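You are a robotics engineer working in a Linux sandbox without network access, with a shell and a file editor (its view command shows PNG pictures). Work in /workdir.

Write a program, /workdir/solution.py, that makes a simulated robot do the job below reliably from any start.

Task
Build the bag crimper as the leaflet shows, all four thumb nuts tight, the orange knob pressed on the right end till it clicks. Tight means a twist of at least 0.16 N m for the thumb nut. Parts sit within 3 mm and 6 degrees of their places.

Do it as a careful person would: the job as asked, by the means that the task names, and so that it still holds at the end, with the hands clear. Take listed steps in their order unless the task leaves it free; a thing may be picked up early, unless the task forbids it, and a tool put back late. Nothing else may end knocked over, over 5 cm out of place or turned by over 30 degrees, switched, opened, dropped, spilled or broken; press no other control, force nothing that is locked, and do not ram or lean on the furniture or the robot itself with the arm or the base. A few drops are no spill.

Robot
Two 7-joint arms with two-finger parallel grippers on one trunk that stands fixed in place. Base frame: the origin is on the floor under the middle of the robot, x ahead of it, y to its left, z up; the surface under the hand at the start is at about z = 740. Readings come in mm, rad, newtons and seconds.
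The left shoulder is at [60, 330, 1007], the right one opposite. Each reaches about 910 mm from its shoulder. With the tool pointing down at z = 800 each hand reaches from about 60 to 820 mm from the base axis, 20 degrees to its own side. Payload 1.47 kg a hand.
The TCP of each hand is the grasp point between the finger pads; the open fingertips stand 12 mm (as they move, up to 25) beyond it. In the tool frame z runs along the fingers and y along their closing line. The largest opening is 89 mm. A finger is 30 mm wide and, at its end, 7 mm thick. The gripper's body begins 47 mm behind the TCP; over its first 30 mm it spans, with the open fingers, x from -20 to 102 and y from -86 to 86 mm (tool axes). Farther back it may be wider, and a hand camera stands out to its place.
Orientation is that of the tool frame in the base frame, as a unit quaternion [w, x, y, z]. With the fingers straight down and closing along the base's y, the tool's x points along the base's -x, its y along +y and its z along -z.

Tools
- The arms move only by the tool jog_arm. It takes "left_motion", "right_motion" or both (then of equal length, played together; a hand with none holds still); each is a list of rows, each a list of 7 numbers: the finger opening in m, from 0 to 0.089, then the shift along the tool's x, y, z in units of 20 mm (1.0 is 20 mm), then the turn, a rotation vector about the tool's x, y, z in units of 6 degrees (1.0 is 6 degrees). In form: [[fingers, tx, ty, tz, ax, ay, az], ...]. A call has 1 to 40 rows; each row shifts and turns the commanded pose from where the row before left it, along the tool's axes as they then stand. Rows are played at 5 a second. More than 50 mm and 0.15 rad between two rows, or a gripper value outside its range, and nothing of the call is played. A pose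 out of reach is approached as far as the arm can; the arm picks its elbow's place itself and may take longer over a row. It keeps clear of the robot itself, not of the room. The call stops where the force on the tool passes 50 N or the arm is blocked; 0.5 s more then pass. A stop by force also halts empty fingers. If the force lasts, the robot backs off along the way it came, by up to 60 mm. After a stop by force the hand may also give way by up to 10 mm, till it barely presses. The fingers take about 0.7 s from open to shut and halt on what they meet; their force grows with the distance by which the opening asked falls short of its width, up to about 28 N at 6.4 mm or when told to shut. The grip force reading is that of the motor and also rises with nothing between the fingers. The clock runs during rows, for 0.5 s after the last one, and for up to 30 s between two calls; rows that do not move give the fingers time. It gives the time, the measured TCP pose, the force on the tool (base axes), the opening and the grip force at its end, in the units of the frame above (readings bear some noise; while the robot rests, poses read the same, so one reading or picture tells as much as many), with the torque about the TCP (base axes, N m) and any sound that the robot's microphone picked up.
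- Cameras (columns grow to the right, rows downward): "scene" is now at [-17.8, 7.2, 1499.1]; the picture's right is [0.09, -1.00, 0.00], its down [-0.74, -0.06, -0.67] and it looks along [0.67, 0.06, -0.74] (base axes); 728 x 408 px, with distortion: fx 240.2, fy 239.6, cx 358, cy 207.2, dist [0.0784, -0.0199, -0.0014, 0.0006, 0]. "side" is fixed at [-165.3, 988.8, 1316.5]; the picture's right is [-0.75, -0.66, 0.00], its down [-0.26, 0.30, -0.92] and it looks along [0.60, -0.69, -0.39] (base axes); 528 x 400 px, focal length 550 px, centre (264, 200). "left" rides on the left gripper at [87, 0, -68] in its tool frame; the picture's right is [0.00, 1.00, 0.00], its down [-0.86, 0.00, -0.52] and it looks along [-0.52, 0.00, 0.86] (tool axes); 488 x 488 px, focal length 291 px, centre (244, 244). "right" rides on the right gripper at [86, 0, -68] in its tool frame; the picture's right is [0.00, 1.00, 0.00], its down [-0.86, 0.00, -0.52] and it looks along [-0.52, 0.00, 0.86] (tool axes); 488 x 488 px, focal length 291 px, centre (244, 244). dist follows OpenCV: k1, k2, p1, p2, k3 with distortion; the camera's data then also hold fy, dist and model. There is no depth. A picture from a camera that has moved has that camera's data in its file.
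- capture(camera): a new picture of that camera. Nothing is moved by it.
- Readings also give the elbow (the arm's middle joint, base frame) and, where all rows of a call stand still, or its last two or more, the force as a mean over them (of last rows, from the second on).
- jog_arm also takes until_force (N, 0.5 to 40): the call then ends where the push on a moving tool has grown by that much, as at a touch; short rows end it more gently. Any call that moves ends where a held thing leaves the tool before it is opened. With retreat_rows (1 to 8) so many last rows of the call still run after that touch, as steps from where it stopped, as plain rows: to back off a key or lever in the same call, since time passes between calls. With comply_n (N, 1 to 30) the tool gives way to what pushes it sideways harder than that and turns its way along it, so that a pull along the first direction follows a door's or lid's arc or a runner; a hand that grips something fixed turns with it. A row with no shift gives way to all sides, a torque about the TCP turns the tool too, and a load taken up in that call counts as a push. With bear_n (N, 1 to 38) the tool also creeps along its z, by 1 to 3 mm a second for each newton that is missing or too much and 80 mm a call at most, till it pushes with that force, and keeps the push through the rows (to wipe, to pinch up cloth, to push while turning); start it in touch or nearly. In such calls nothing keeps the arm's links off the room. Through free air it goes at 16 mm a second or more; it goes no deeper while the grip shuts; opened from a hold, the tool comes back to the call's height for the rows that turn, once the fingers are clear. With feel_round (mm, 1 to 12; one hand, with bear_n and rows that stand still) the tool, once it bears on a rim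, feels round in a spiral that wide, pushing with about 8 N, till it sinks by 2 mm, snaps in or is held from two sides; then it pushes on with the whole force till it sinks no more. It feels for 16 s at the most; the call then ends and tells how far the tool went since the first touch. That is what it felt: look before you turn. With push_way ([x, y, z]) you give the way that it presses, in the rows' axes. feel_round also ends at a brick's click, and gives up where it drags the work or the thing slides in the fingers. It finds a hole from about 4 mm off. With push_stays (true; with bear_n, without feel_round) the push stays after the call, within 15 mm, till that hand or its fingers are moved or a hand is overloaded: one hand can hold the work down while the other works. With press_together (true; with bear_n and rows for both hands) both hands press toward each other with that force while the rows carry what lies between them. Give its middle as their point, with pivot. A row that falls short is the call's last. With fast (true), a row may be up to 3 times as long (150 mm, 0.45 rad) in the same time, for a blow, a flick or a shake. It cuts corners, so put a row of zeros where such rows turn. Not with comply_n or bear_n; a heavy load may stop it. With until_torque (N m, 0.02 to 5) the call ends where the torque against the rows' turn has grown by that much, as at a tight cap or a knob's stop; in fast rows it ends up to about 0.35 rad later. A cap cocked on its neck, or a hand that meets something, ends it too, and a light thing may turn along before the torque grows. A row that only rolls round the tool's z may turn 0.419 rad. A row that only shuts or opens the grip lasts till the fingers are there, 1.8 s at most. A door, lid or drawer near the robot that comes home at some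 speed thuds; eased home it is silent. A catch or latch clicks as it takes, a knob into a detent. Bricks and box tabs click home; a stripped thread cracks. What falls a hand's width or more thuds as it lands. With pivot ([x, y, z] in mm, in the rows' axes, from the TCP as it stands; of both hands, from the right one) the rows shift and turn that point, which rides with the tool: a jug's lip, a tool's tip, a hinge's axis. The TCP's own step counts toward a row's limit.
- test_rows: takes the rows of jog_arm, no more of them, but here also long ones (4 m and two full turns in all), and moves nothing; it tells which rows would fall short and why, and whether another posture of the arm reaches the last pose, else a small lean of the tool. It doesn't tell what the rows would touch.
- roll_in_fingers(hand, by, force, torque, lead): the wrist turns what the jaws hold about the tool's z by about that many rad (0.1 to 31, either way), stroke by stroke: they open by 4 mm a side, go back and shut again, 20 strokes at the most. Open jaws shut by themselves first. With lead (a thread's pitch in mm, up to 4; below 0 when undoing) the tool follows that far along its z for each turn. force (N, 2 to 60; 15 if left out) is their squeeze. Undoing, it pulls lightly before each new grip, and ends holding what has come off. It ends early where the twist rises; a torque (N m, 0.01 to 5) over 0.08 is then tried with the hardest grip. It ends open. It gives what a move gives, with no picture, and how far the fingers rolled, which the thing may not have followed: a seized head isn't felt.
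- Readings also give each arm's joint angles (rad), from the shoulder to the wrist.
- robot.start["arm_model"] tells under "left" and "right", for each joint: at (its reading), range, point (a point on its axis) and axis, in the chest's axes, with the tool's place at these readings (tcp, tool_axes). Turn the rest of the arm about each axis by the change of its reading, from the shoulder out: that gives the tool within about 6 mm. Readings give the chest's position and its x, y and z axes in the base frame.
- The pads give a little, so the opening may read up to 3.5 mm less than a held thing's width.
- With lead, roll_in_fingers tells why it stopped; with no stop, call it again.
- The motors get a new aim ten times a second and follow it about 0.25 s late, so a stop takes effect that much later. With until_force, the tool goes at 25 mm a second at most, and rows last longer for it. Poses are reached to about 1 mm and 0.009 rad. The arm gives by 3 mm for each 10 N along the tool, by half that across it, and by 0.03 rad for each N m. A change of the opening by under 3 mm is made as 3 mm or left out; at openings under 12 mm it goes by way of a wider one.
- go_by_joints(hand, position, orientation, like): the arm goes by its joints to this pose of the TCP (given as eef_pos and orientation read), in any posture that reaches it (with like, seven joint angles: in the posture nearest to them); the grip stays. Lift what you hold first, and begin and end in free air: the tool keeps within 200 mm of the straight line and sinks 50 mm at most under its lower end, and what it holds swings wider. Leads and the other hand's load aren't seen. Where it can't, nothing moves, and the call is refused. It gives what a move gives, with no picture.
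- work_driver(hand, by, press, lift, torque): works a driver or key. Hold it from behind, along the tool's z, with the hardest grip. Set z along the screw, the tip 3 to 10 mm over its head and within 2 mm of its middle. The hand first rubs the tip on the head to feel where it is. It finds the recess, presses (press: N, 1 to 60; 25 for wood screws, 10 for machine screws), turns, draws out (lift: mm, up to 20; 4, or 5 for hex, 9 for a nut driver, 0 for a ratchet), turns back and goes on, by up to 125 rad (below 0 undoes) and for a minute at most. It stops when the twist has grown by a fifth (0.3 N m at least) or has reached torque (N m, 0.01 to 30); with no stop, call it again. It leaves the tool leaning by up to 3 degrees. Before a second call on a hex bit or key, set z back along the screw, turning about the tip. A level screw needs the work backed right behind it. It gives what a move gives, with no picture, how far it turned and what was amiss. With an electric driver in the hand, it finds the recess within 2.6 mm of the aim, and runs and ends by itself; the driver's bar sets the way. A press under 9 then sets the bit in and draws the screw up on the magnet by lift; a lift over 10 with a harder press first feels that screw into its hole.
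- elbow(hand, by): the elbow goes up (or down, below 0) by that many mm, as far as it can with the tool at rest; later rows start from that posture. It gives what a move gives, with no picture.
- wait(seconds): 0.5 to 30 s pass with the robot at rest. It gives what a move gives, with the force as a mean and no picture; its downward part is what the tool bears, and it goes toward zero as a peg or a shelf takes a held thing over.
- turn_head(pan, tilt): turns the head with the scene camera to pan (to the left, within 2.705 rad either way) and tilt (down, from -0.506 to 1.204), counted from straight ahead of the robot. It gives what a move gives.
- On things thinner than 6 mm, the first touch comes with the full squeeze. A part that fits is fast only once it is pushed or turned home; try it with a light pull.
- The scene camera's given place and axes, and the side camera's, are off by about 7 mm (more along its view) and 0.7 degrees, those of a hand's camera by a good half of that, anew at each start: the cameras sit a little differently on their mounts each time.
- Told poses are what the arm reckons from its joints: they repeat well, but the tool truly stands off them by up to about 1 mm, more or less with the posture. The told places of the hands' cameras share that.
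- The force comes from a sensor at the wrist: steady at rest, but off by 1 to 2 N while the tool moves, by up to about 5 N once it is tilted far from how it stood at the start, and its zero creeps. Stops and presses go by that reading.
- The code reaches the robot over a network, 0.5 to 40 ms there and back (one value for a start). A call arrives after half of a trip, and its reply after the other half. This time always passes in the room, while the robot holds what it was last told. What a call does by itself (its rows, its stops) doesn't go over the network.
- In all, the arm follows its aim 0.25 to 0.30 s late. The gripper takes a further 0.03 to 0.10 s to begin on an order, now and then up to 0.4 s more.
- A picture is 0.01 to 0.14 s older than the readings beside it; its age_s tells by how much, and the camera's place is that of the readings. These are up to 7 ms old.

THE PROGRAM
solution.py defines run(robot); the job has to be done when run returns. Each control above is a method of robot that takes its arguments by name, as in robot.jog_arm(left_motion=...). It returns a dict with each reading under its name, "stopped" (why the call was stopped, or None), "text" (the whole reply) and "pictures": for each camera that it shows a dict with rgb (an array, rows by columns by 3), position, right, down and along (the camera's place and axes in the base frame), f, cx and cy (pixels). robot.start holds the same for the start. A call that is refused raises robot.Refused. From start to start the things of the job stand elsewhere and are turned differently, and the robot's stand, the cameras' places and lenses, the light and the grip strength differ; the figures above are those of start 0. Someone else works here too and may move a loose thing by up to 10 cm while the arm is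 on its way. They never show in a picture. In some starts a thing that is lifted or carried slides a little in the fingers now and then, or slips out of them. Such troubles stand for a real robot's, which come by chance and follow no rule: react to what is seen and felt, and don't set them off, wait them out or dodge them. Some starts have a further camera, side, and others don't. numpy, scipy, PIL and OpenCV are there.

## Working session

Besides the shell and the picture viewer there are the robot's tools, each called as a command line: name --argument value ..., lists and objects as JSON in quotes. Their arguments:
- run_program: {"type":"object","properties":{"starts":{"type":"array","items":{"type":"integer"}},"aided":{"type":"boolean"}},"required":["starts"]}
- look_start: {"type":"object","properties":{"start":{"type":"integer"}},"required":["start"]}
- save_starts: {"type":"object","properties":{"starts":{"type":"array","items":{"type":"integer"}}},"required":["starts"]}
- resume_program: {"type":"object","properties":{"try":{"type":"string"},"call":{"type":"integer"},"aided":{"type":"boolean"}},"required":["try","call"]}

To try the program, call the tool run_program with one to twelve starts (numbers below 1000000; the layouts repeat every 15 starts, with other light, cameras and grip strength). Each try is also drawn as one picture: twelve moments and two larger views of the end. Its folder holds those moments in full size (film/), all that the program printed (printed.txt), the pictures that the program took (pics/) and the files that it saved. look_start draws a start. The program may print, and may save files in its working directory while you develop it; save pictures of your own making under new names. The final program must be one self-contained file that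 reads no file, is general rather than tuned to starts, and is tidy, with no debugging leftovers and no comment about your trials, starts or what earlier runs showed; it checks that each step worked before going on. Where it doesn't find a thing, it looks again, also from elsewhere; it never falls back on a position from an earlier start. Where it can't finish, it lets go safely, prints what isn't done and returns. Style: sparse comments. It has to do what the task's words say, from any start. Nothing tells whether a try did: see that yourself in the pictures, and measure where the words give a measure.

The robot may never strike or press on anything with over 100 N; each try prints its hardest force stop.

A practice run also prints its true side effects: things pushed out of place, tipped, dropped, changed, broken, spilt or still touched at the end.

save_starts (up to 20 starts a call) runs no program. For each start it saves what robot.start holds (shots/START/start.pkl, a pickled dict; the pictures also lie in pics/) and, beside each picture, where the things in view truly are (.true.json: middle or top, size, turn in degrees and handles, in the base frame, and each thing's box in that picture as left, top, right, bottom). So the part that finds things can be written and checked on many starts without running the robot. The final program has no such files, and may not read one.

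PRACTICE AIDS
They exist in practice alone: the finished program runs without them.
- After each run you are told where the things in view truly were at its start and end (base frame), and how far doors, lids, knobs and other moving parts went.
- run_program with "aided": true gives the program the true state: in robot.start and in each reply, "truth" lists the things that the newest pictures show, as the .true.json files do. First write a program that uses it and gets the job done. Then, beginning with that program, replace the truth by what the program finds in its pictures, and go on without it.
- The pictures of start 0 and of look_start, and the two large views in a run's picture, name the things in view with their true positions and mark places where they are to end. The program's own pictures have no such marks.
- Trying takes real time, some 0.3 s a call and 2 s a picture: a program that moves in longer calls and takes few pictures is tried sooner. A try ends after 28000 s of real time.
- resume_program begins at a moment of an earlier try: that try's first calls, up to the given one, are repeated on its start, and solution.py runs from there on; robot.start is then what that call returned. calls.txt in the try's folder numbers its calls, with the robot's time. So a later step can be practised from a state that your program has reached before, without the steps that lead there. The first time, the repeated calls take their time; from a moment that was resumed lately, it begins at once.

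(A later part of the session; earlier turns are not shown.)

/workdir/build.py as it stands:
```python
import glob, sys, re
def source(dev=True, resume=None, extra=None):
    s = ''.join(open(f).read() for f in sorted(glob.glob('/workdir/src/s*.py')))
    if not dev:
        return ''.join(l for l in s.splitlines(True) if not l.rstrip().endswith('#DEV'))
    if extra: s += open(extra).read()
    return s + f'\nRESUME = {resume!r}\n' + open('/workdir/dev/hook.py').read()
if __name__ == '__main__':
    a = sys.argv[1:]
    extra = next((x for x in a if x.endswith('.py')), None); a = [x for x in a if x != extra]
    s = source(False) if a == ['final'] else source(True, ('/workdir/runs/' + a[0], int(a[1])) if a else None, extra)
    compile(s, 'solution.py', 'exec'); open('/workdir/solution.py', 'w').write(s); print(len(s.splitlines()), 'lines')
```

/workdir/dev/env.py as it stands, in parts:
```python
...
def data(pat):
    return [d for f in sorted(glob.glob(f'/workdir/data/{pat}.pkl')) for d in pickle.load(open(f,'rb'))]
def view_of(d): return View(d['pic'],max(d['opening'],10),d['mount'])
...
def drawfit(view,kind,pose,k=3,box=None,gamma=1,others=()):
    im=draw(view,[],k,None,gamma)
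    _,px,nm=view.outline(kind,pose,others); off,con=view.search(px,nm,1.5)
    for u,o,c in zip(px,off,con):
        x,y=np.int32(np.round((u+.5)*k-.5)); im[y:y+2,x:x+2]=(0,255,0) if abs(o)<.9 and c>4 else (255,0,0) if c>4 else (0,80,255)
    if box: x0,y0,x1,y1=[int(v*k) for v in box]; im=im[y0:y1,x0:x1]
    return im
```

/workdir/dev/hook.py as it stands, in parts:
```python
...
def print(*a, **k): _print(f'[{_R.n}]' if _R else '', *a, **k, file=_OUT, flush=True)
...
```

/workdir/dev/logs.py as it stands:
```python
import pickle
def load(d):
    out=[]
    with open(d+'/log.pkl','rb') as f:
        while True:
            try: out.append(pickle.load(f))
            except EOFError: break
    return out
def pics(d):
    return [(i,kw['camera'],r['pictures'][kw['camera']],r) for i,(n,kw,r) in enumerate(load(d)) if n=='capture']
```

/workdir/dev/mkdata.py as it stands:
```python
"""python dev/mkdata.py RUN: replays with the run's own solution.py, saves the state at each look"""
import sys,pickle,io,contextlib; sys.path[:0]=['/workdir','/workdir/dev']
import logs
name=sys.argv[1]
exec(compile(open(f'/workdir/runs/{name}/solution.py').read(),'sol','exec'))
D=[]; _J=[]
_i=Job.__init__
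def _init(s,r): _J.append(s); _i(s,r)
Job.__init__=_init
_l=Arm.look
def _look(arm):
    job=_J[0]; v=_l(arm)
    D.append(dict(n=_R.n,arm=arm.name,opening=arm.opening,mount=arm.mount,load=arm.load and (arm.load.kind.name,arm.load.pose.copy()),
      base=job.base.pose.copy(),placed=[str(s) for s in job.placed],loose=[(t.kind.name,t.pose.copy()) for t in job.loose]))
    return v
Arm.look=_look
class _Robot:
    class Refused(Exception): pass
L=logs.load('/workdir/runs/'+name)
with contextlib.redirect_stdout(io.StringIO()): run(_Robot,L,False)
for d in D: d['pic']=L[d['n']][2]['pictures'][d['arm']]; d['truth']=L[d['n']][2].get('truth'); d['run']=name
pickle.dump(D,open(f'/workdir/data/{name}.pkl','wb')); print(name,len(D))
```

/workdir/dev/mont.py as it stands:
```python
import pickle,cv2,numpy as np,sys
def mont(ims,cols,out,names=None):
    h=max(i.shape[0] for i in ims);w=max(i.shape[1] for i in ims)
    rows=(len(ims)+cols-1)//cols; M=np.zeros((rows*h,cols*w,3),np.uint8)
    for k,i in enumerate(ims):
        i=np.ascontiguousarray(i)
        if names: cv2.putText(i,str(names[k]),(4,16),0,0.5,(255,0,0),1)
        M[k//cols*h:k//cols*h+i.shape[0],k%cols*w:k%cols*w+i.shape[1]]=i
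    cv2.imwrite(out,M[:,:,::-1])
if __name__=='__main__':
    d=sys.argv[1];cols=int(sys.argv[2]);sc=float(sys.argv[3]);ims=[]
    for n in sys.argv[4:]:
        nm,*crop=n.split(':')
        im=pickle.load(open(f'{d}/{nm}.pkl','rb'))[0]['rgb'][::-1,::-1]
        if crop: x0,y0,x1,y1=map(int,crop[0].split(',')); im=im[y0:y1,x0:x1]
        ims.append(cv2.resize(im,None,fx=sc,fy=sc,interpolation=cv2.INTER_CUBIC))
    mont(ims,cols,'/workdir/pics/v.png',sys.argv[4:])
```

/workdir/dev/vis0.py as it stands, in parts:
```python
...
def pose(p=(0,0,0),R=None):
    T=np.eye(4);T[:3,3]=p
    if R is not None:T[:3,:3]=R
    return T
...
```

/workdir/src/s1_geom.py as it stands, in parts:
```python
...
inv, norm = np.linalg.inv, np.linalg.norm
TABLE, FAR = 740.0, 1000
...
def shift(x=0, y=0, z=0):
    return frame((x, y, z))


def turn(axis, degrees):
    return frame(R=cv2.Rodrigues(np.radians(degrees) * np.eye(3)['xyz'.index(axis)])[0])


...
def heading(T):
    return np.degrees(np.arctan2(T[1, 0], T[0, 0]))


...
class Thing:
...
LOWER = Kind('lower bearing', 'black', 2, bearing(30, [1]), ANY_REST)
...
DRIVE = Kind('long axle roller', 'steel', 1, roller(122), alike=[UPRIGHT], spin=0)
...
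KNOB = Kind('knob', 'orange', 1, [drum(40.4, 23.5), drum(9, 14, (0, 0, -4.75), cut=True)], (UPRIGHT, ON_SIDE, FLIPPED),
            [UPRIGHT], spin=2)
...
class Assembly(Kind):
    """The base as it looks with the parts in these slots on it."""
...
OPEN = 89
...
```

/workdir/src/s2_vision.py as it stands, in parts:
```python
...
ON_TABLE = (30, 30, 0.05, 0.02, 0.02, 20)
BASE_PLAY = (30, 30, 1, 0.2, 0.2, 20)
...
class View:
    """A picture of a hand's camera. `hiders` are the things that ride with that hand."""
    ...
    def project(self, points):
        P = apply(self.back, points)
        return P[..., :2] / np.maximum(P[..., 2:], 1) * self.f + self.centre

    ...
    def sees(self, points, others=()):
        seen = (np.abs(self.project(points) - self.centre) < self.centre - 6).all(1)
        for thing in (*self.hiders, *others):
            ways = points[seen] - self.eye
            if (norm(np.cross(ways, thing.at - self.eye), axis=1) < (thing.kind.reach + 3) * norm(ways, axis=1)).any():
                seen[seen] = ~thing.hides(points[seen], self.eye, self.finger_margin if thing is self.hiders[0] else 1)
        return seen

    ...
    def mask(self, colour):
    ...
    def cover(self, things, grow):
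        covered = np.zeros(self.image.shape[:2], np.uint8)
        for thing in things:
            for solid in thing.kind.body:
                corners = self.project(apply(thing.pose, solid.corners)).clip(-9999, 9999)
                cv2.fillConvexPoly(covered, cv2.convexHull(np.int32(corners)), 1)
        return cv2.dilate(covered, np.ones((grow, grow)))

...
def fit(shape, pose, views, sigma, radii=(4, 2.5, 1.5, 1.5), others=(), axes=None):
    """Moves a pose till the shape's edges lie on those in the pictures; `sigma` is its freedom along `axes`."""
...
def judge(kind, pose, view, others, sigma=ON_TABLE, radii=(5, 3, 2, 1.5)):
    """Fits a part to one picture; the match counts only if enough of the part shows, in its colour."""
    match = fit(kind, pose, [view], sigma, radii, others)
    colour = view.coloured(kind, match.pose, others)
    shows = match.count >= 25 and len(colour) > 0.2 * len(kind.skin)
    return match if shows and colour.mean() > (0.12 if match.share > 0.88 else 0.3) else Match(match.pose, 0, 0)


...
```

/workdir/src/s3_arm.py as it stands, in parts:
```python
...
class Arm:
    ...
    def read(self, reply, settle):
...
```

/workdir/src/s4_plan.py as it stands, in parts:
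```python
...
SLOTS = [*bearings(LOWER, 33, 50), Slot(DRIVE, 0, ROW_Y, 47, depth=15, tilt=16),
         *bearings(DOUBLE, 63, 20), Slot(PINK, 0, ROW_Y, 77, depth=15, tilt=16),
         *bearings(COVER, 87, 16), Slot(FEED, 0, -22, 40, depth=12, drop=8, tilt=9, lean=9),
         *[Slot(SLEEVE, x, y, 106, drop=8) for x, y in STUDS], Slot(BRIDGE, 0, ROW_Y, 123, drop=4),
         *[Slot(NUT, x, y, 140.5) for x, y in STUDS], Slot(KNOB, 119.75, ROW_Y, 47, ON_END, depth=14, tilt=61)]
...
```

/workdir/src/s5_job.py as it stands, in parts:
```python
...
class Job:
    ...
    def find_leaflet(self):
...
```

resume_program --try "014_start1" --call 325 --aided true

```text
start 1: the program ran to its end; ended at 676 s after 42 calls; force stops 0; side effects: none; picture: runs/016_start1/film.png
truly, at the start (base frame, mm): crimper base middle [680.0, -117.0, 810.0], turned -78.0 degrees; feed block middle [509.0, -83.0, 762.0], turned -83.0 degrees; lower bearing middle [404.0, -94.0, 755.0], turned -134.0 degrees; lower bearing middle [883.0, 234.0, 755.0], turned 3.0 degrees; double bearing middle [694.0, 139.0, 755.0], turned -41.0 degrees; double bearing middle [559.0, 112.0, 755.0], turned 10.0 degrees; bearing cover middle [497.0, 356.0, 749.0], turned -81.0 degrees; bearing cover middle [331.0, 138.0, 749.0], turned 62.0 degrees; long axle roller middle [596.0, -307.0, 764.0], turned -89.0 degrees; pink roller middle [609.0, -369.0, 764.0], turned -89.0 degrees; spring sleeve middle [432.0, -3.0, 750.0], turned 127.0 degrees; spring sleeve middle [560.0, 222.0, 750.0], turned -140.0 degrees; spring sleeve middle [476.0, 218.0, 750.0], turned -17.0 degrees; spring sleeve middle [565.0, 350.0, 750.0], turned -98.0 degrees; crimper bridge middle [611.0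, -553.0, 747.0], turned 2.0 degrees; thumb nut middle [616.0, 185.0, 748.0], turned -54.0 degrees
truly, at the end (base frame, mm): crimper base middle [530.0, 15.0, 810.0], turned -73.0 degrees; feed block middle [509.0, 9.0, 780.0], turned -73.0 degrees; lower bearing middle [527.0, 103.0, 773.0], turned -73.0 degrees; lower bearing middle [576.0, -60.0, 773.0], turned -73.0 degrees; double bearing middle [576.0, -60.0, 803.0], turned -73.0 degrees; double bearing middle [527.0, 103.0, 803.0], turned 107.0 degrees; bearing cover middle [576.0, -60.0, 827.0], turned -73.0 degrees; bearing cover middle [527.0, 103.0, 827.0], turned 107.0 degrees; long axle roller middle [556.0, 10.0, 787.0], turned 17.0 degrees; pink roller middle [552.0, 21.0, 817.0], turned 17.0 degrees; spring sleeve middle [550.0, -68.0, 846.0], turned 129.0 degrees; spring sleeve middle [603.0, -52.0, 846.0], turned -153.0 degrees; spring sleeve middle [554.0, 111.0, 846.0], turned -30.0 degrees; spring sleeve middle [501.0, 95.0, 846.0], turned -128.0 degrees; crimper bridge middle [551.0, 22.0, 863.0], turned 107.0 degrees; thumb nut middle [603.0, -52.0, 879.0], turned -67.0 degrees
[366] open real 48 t 676.4 [  0.8  -0.  -18.5] q7 0.648 open 35.2 [-0.4  0.9  0.2] [-0.12 -0.05 -0.02]  False
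[367]    truth [('thumb nut', [603.0, -52.0, 879.0], -67.0)]
[367] END sim 676.4 real 1335 cpu 28
```

```bash
cd /workdir; sed -n '/start real/,$p' $(ls -d runs/* | tail -1)/dev.txt | cut -c1-200 | sed 's/truth..(.thumb nut.,//' | paste - - | cut -c1-250
```

```text
[325] start real 0 t 569.5 [ 0.6 -0.3 -9.4] q7 0.126 open 27.5 [-0.5  0.7  0.4] [-0.1  -0.03 -0.04]  False	[326]     [603.0, -52.0, 886.0], -68.0)]
[327] turn 2.71 real 20 t 598.4 [ -0.   -0.  -10.1] q7 -2.58 open 27.3 [-0.3 -0.1  0. ] [-0.13 -0.08 -0.03]  False	[328]     [603.0, -52.0, 886.0], 126.0)]
[330] turn 7.75 real 43 t 606.3 [  0.3  -0.  -11.5] q7 -2.436 open 27.5 [-0.5  0.6  0.8] [-0.14 -0.01 -0.03]  False	[331]     [603.0, -52.0, 884.0], -180.0)]
[333] turn 12.90 real 53 t 614.3 [ -0.1  -0.  -13.1] q7 -2.421 open 27.3 [-4.   0.8  0.5] [-0.13 -0.04  0.01]  False	[334]     [603.0, -52.0, 883.0], -136.0)]
[336] turn 18.09 real 60 t 622.4 [ -0.   -0.  -14.9] q7 -2.44 open 27.9 [-3.7  1.3  1. ] [-0.14  0.03  0.  ]  False	[337]     [603.0, -52.0, 882.0], -91.0)]
[339] turn 23.27 real 60 t 631.5 [  0.7  -0.2 -15.9] q7 -2.423 open 27.3 [-1.   0.7  0.7] [-0.18 -0.06 -0.02]  False	[340]     [603.0, -52.0, 881.0], -47.0)]
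[342] turn 28.45 real 52 t 640.7 [ -0.1  -0.2 -17.2] q7 -2.424 open 27.9 [-0.7  1.5  2.9] [-0.19 -0.09 -0.05]  False	[343]     [603.0, -52.0, 880.0], -2.0)]
[345] turn 33.60 real 127 t 653.2 [ -0.3  -0.2 -18.2] q7 -2.41 open 27.3 [-0.8  0.2  0.6] [-0.14 -0.06 -0.02]  False	[346]     [603.0, -52.0, 879.0], 42.0)]
[348] turn 35.11 real 52 t 660.8 [  0.2   0.1 -18.5] q7 1.237 open 27.9 [0.  0.9 0.2] [-0.11  0.03 -0.17]  the torque grew by the amount asked; the commande False	[349]     [603.0, -52.0, 879.0], -48.0)]
[350] tighten real 40 t 662.5 [  0.2   0.1 -18.5] q7 1.176 open 27.5 [-1.   0.8  0.8] [-0.14 -0.09  0.12]  False	[351]     [603.0, -52.0, 879.0], -50.0)]
[352] tighten real 33 t 664.3 [  0.2   0.1 -18.6] q7 1.098 open 27.5 [0.4 0.4 0.1] [-0.06  0.02  0.04]  False	[353]     [603.0, -52.0, 879.0], -50.0)]
[354] tighten real 38 t 666.1 [  0.4   0.2 -18.7] q7 1.026 open 27.3 [-0.3  0.6  0.6] [-0.13 -0.09  0.14]  False	[355]     [603.0, -52.0, 879.0], -51.0)]
[356] tighten real 42 t 667.9 [  0.5   0.1 -18.6] q7 0.953 open 26.8 [-0.2  0.4  0. ] [-0.06 -0.02  0.18]  False	[357]     [603.0, -52.0, 879.0], -54.0)]
[358] tighten real 41 t 669.7 [  0.5   0.1 -18.7] q7 0.876 open 26.8 [-0.6  0.9  0.4] [-0.14 -0.08  0.2 ]  False	[359]     [603.0, -52.0, 879.0], -58.0)]
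[360] tighten real 46 t 671.5 [  0.7   0.1 -18.7] q7 0.806 open 27.3 [-0.3  0.6  0.5] [-0.13 -0.07  0.24]  False	[361]     [603.0, -52.0, 879.0], -62.0)]
[362] tighten real 38 t 673.2 [  0.9   0.1 -18.5] q7 0.728 open 27.3 [-0.7  0.8  0.5] [-0.15 -0.09  0.27]  False	[363]     [603.0, -52.0, 879.0], -66.0)]
[364] tighten real 35 t 675.0 [  0.8   0.1 -18.5] q7 0.656 open 27.3 [ 1.9 -0.5  0.3] [-0.13 -0.12  0.37]  False	[365]     [603.0, -52.0, 879.0], -67.0)]
[366] open real 48 t 676.4 [  0.8  -0.  -18.5] q7 0.648 open 35.2 [-0.4  0.9  0.2] [-0.12 -0.05 -0.02]  False	[367]     [603.0, -52.0, 879.0], -67.0)]
[367] END sim 676.4 real 1335 cpu 28	
```

```bash
cd /workdir/runs && sed -n '/SLOT knob/,$p' 014_start5/dev.txt | cut -c1-420; echo; tail -22 014_start2/dev.txt | cut -c1-120 | grep -v -e '~~' -e '\^\^'; echo; grep -v -e 'base fit' -e ' off \[' -e ' load ' -e '^\[22\]' -e ' stop ' 014_start12/dev.txt | tail -32 | uniq | cut -c1-120 | head -14
```

```text
[360] SLOT knob at 120, 22
[363]  take right knob [ 535. -318.  752.] slant 30 open 64.4 load [ 6.5 -0.  19. ]
[370]    base fit 0.81 622 [495.8 -56.6 739.4] [0.23 0.15] -111.89
[375]    load 0.7 0.7 change [-1.6  0.  -1. ] [ 0.  -1.1 -0. ] open 41.6
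[375]    base fit 0.61 521 [491.5 -69.7 740.1] [-0.05 -0.01] -111.72
[377]    load 0.69 0.69 change [-0.3  0.   0.2] [-0.  -0.2  0. ] open 41.6
[377]    base fit 0.83 536 [497.2 -56.9 741.7] [ 0.18 -0.15] -111.76
[377]    off [ 6.  13.   1.4] [ 0.2 -0.1 -0.1] drop 0
[379]    load 0.72 0.72 change [ 0. -0.  0.] [-0.  -0.2  0. ] open 41.6
[379]    base fit 0.84 468 [497.  -56.5 741.5] [ 0.19 -0.12] -111.77
[379]    off [-0.4  0.4 -0.9] [ 0.4 -0.2 -0. ] drop 0
[380]    stop stopped in row 17 (right hand): the force on the tool changed by as mu [-0.6  0.2  0.3] [ 1.4  5.2 -0.4]
[380]    touch [10.1 24.3  0.2] [-0.6  0.2  0.3] t: 952.7 | stopped in row 17 (right hand): the force on the tool changed by as much as was asked; the commanded pose now lies on the row's line, as far along as the tool got
[381]    pressed [ 8.1 28.3  1.3] [0.  2.1 0.1] t: 960.5 | the right tool went since the first touch: [-2.0, 3.7, 1.0] | heard: snap | stopped in row 2 (right hand): it sank and bears again, or is held from two sides; the commanded pose is now the measured one
[382]    load 0.73 0.73 change [-1.7 -0.  -2. ] [ 0.  -0.2 -0. ] open 41.6
[389]    seated (np.float64(0.7027027027027027), 111) [ 1.  -1.8 12.2]
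[391] END sim 974.7 real 4411 cpu 52

    job.build()
  File "solution.py", line 1492, in build
    self.persist(self.install, slot)
  File "solution.py", line 1484, in persist
    return step(*arguments)
  File "solution.py", line 1453, in install
    way(arm, slot)
  File "solution.py", line 1336, in insert
    above, drop = self.hover(arm, slot, shift(z=slot.depth + 8))
  File "solution.py", line 1326, in hover
    self.check_base(self.check_load(arm))
  File "solution.py", line 1138, in check_load
    axes, view.finger_margin = view.tool @ frame(load.at), 0.4
AttributeError: 'NoneType' object has no attribute 'at'

[394] END sim 640.8 real 1349 cpu 41

[199]    caught at 105.8 of 122.0
[200]    felt [-1.5 -0.1] 39.4 [ 1.9  0.  -0.7] t: 379.0 | the right tool went since the first touch: [-1.5, -0.2, -66.2
[200]    down [ 1.9  0.  -0.7] 39.4
[203]    seated 0.98 86 [-0.1 -0.  -0.4]
[203] SLOT long axle roller at 0, 22
[205]    lost long axle roller [ 658. -344.  764.] 0.5
[243]    maybe long axle roller [ 689. -384.  764.] 168 [-0. -0.  1.] 0.74
[243] the long axle roller cannot be reached
[246] SLOT long axle roller at 0, 22
[246] the long axle roller cannot be reached
[249] SLOT long axle roller at 0, 22
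[249] the long axle roller cannot be reached
[252] SLOT long axle roller at 0, 22
[252] the long axle roller cannot be reached
```

```bash
cd /workdir/runs && sed -n '/SLOT thumb/,$p' 014_start11/dev.txt | head -12 | cut -c1-160; echo; grep -v -e 'base fit' -e ' off \[' -e ' load ' -e '^\[22\]' -e ' stop ' -e 'long end' 014_start0/dev.txt | sed -n '/SLOT lower bearing at 85/,$p' | cut -c1-120 | head -12; grep -h -e SLIP -e caught 014*/dev.txt | cut -d']' -f2- | cut -c1-45 | sed 's/\[.*//' | awk '{print $1,$2,$3,$4,$5}' | sed 's/at [0-9.-]* of/of/' | sort | uniq -c
```

```text
[335] SLOT thumb nut at 85, 50
[338]  take left thumb nut [601. 199. 750.] slant 0 open 51.0 load [ 0.   0.  17.3]
[344]    load 0.89 0.89 change [-0.4  0.   0.6] [-0.   0.5  0. ] open 27.6
[344]    base fit 0.85 576 [566.5 -39.2 739.1] [0.01 0.01] 72.93
[346]    load 0.91 0.91 change [-0.1  0.   0.1] [-0.   0.1  0. ] open 27.6
[346]    base fit 0.87 485 [566.2 -38.5 738.7] [ 0.18 -0.02] 72.93
[346]    off [-0.6 -0.4 -0.3] [ 0.2 -0.  -0.1] drop 0
[347]    stop stopped in row 8 (left hand): the force on the tool changed by as much [-0.1  0.6  0.2] [-0.2 -0.5 -3.5]
[347]    on stud [  0.3   0.5 -10.5] [-0.1  0.6  0.2]
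[348] roll_in_fingers was refused: refused: the controller broke the call off; the robot may have moved
[352] SLOT thumb nut at 85, 50
[354]  take left thumb nut [544.  57. 885.] slant 0 open 51.0 load [ 0.   0.  17.3]

[84] SLOT lower bearing at 85, 22
[139] no lower bearing was found
[142] SLOT lower bearing at 85, 22
[196] no lower bearing was found
[199] SLOT lower bearing at 85, 22
[253] no lower bearing was found
[256] SLOT lower bearing at 85, 22
[310] no lower bearing was found
[313] SLOT lower bearing at 85, 22
[367] no lower bearing was found
[370] SLOT lower bearing at 85, 22
[424] no lower bearing was found
      4 SLIP go_by_joints   
      9 SLIP jog_arm   
     14 caught of 122.0
      4 caught of 15
      1 caught of 24.0
     16 caught of 43.75
      9 caught of 62.0
      9 caught of 92.0
```

```bash
cd /workdir && grep -n -e 'lower b' runs/014_start0/dev.txt | head -5 | cut -c1-120; grep -e 'roller' runs/014_start12/dev.txt | head -4| cut -c1-120; (for s in 0 1 2 3 5 14 7 11 12; do python dev/mkdata.py 014_start$s >/dev/null & if (( s % 2 )); then wait; fi; done; wait); cat > dev/t18.py <<'EOF'
exec(open('/workdir/dev/env.py').read())
S={str(s):s for s in SLOTS}
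ims=[]
d=next(d for d in data('014_start12') if d['n']==205); v=view_of(d)
p=next(p for n,p in d['loose'] if n.startswith('long')); print(p[:3,3],heading(p))
m=fit(DRIVE,p,[v],ON_TABLE,(5,3,2,1.5)); print(m.share,m.count,m.pose[:3,3])
ims.append(drawfit(v,DRIVE,m.pose,2))
d=next(d for d in data('014_start5') if d['n']==375); v=view_of(d); v.hiders.append(Thing(KNOB,v.tool@d['load'][1]))
k=Assembly([S[s] for s in d['placed']]); m=fit(k,d['base'],[v],BASE_PLAY,(6,4,2.5,1.5,1.5)); print(m.share,m.count,m.pose[:3,3],d['base'][:3,3])
ims.append(drawfit(v,k,m.pose,2))
mont(ims,2,'/workdir/pics/v.png')
EOF
python dev/t18.py
```

```text
19:[22]    found lower bearing [470. 409. 755.] 105 [-0. -0.  1.] 1.0
28:[22] SLOT lower bearing at -85, 22
49:[71]  take left lower bearing [471. 409. 755.] slant 0 open 42.0 load [-0.  0. 20.]
61:[84] SLOT lower bearing at 85, 22
65:[139] no lower bearing was found
[22]    found pink roller [ 646. -419.  764.] 171 [0. 0. 1.] 0.9
[22]    maybe long axle roller [ 658. -344.  764.] 169 [0. 0. 1.] 0.75
[203] SLOT long axle roller at 0, 22
[205]    lost long axle roller [ 658. -344.  764.] 0.5Traceback (most recent call last):
  File "/workdir/dev/t18.py", line 4, in <module>
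    d=next(d for d in data('014_start12') if d['n']==205); v=view_of(d)
StopIteration
```

View /workdir/pics/v.png

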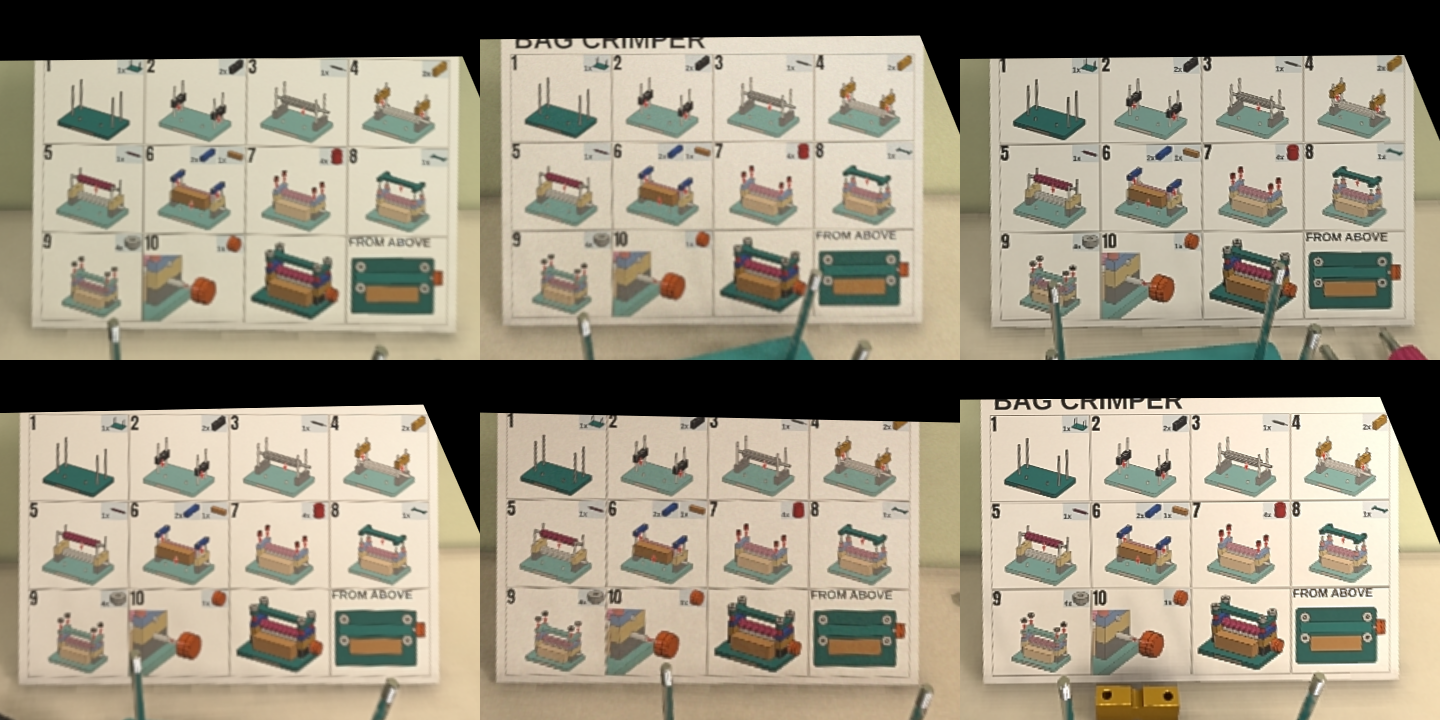

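```bash
cd /workdir && sed -i 's/base=job.base.pose.copy()/base=job.base and job.base.pose.copy()/' dev/mkdata.py && (for s in 0 1 2 3 5 14 7 11 12; do echo $s; done | xargs -P2 -I{} python dev/mkdata.py 014_start{} | tr '\n' ' '); python dev/t18.py
```

```text
[367] 014_start1 95 [394] 014_start2 106 [766] 014_start0 321 [459] 014_start3 118 [391] 014_start5 99 [493] 014_start14 125 [401] 014_start7 105 [449] 014_start11 119 [276] 014_start12 72  [ 657.66239291 -344.09923915  763.99999479] 168.9395155528992
 0.5048543689320388 206 [ 659.78216639 -344.70705948  763.99991873]
 0.5553505535055351 542 [496.18870777 -58.00426054 740.27885721] [495.81140832 -56.62302952 739.37523596]
```

View /workdir/pics/v.png

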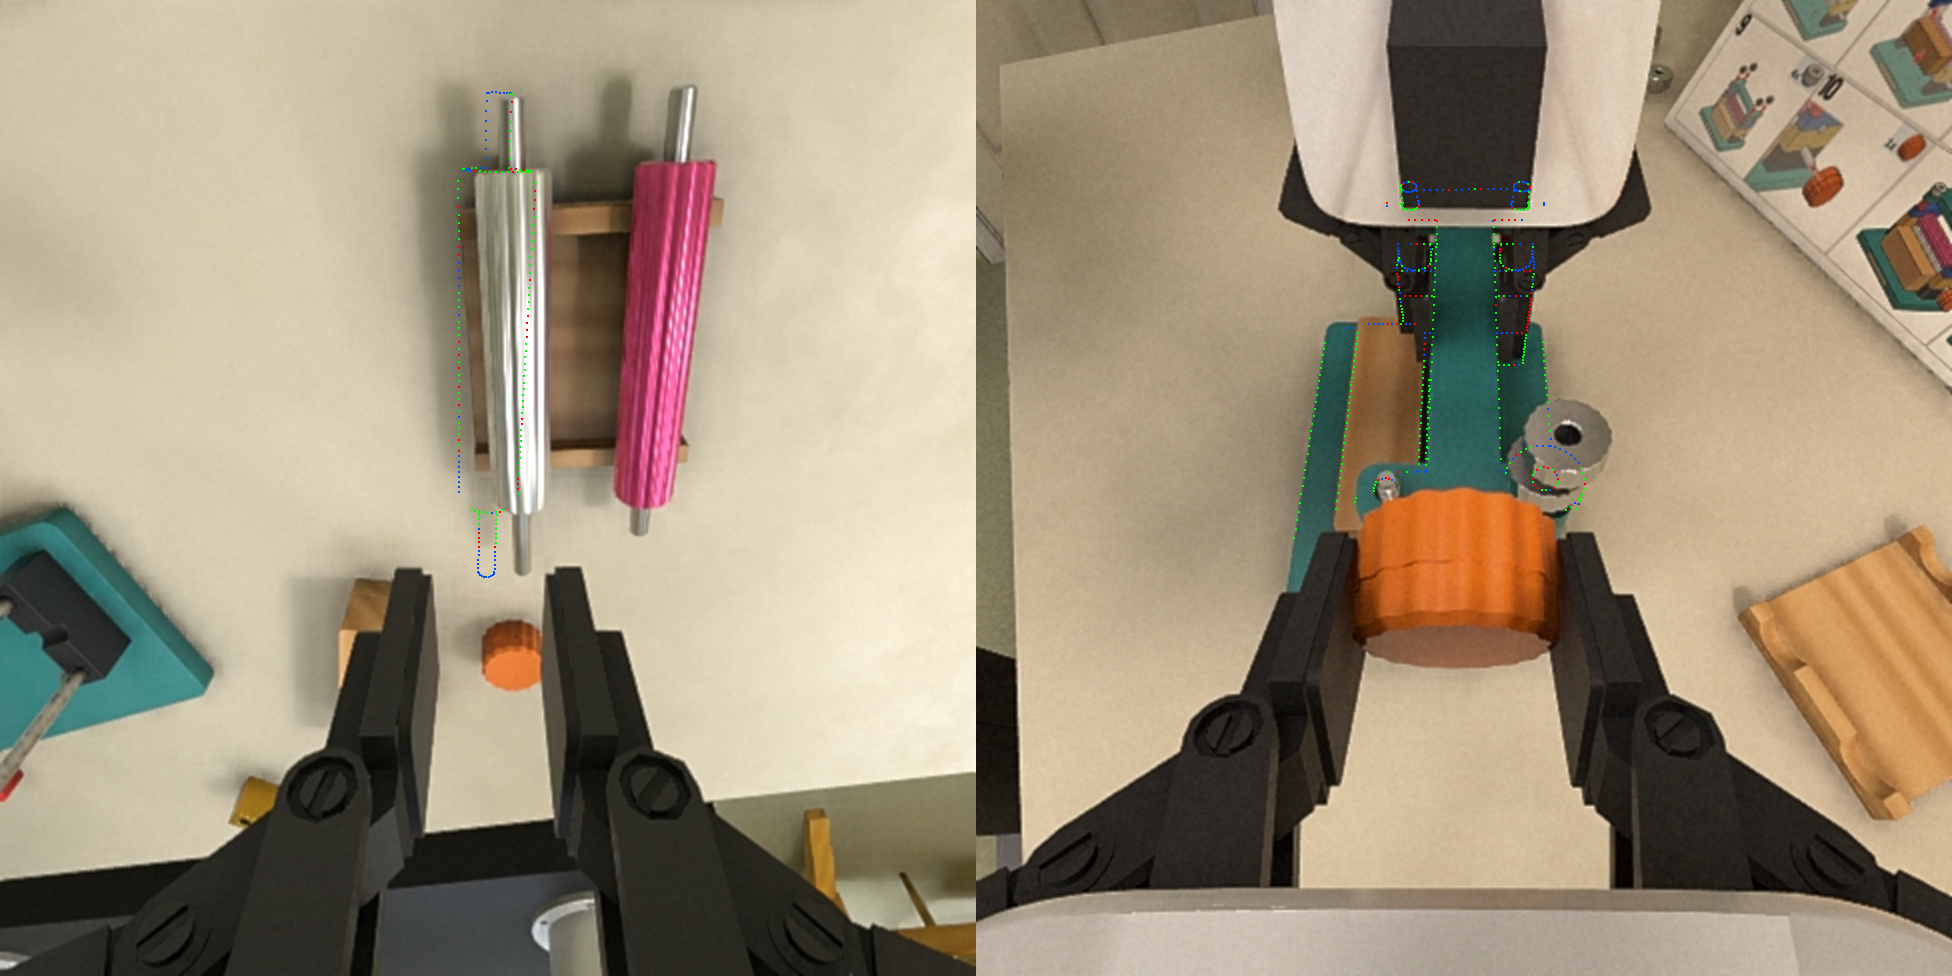

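```bash
cd /workdir && cat > dev/t19.py <<'EOF'
exec(open('/workdir/dev/env.py').read())
D=data('014_start0'); mounts={d['arm']:d['mount'] for d in D[:20]}
views=[View(d['pic'],OPEN,mounts[d['arm']]) for d in D[:8]]
leaf=find_leaflet(view_of(D[8]),view_of(D[9]))
p=shift(857,167,755)@turn('z',175); ims=[]
for i,v in enumerate(views):
    if v.sees(p[None,:3,3])[0]:
        m=judge(LOWER,p,v,[leaf]); u=v.project(p[:3,3]); cov=v.cover([leaf],9)
        sigma = min(LOWER.reach, 50) * 0.45 * v.f / (v.eye[2] - TABLE)
        print(i,m.share,m.count,u,cov[int(u[1]),int(u[0])],cv2.GaussianBlur(v.mask('black'),(0,0),sigma)[int(u[1]),int(u[0])],norm(p[:3,3]-v.eye))
        ims+= [np.uint8(v.image*(1-.4*cov[...,None])), np.uint8(np.dstack([v.mask('black')*255]*3))]
mont(ims[-4:],4,'/workdir/pics/v.png')
EOF
python dev/t19.py
```

```text
 leaflet 210 [ 916. -126.  852.] [ 0.87 -0.01 -0.49] -210 319
 2 0.9482758620689655 116 [188.53535891 123.49165119] 1 0.45075974 421.81602179323147
 3 0.9482758620689655 116 [398.49771037 124.2185681 ] 1 0.59686685 462.93688694881644
```

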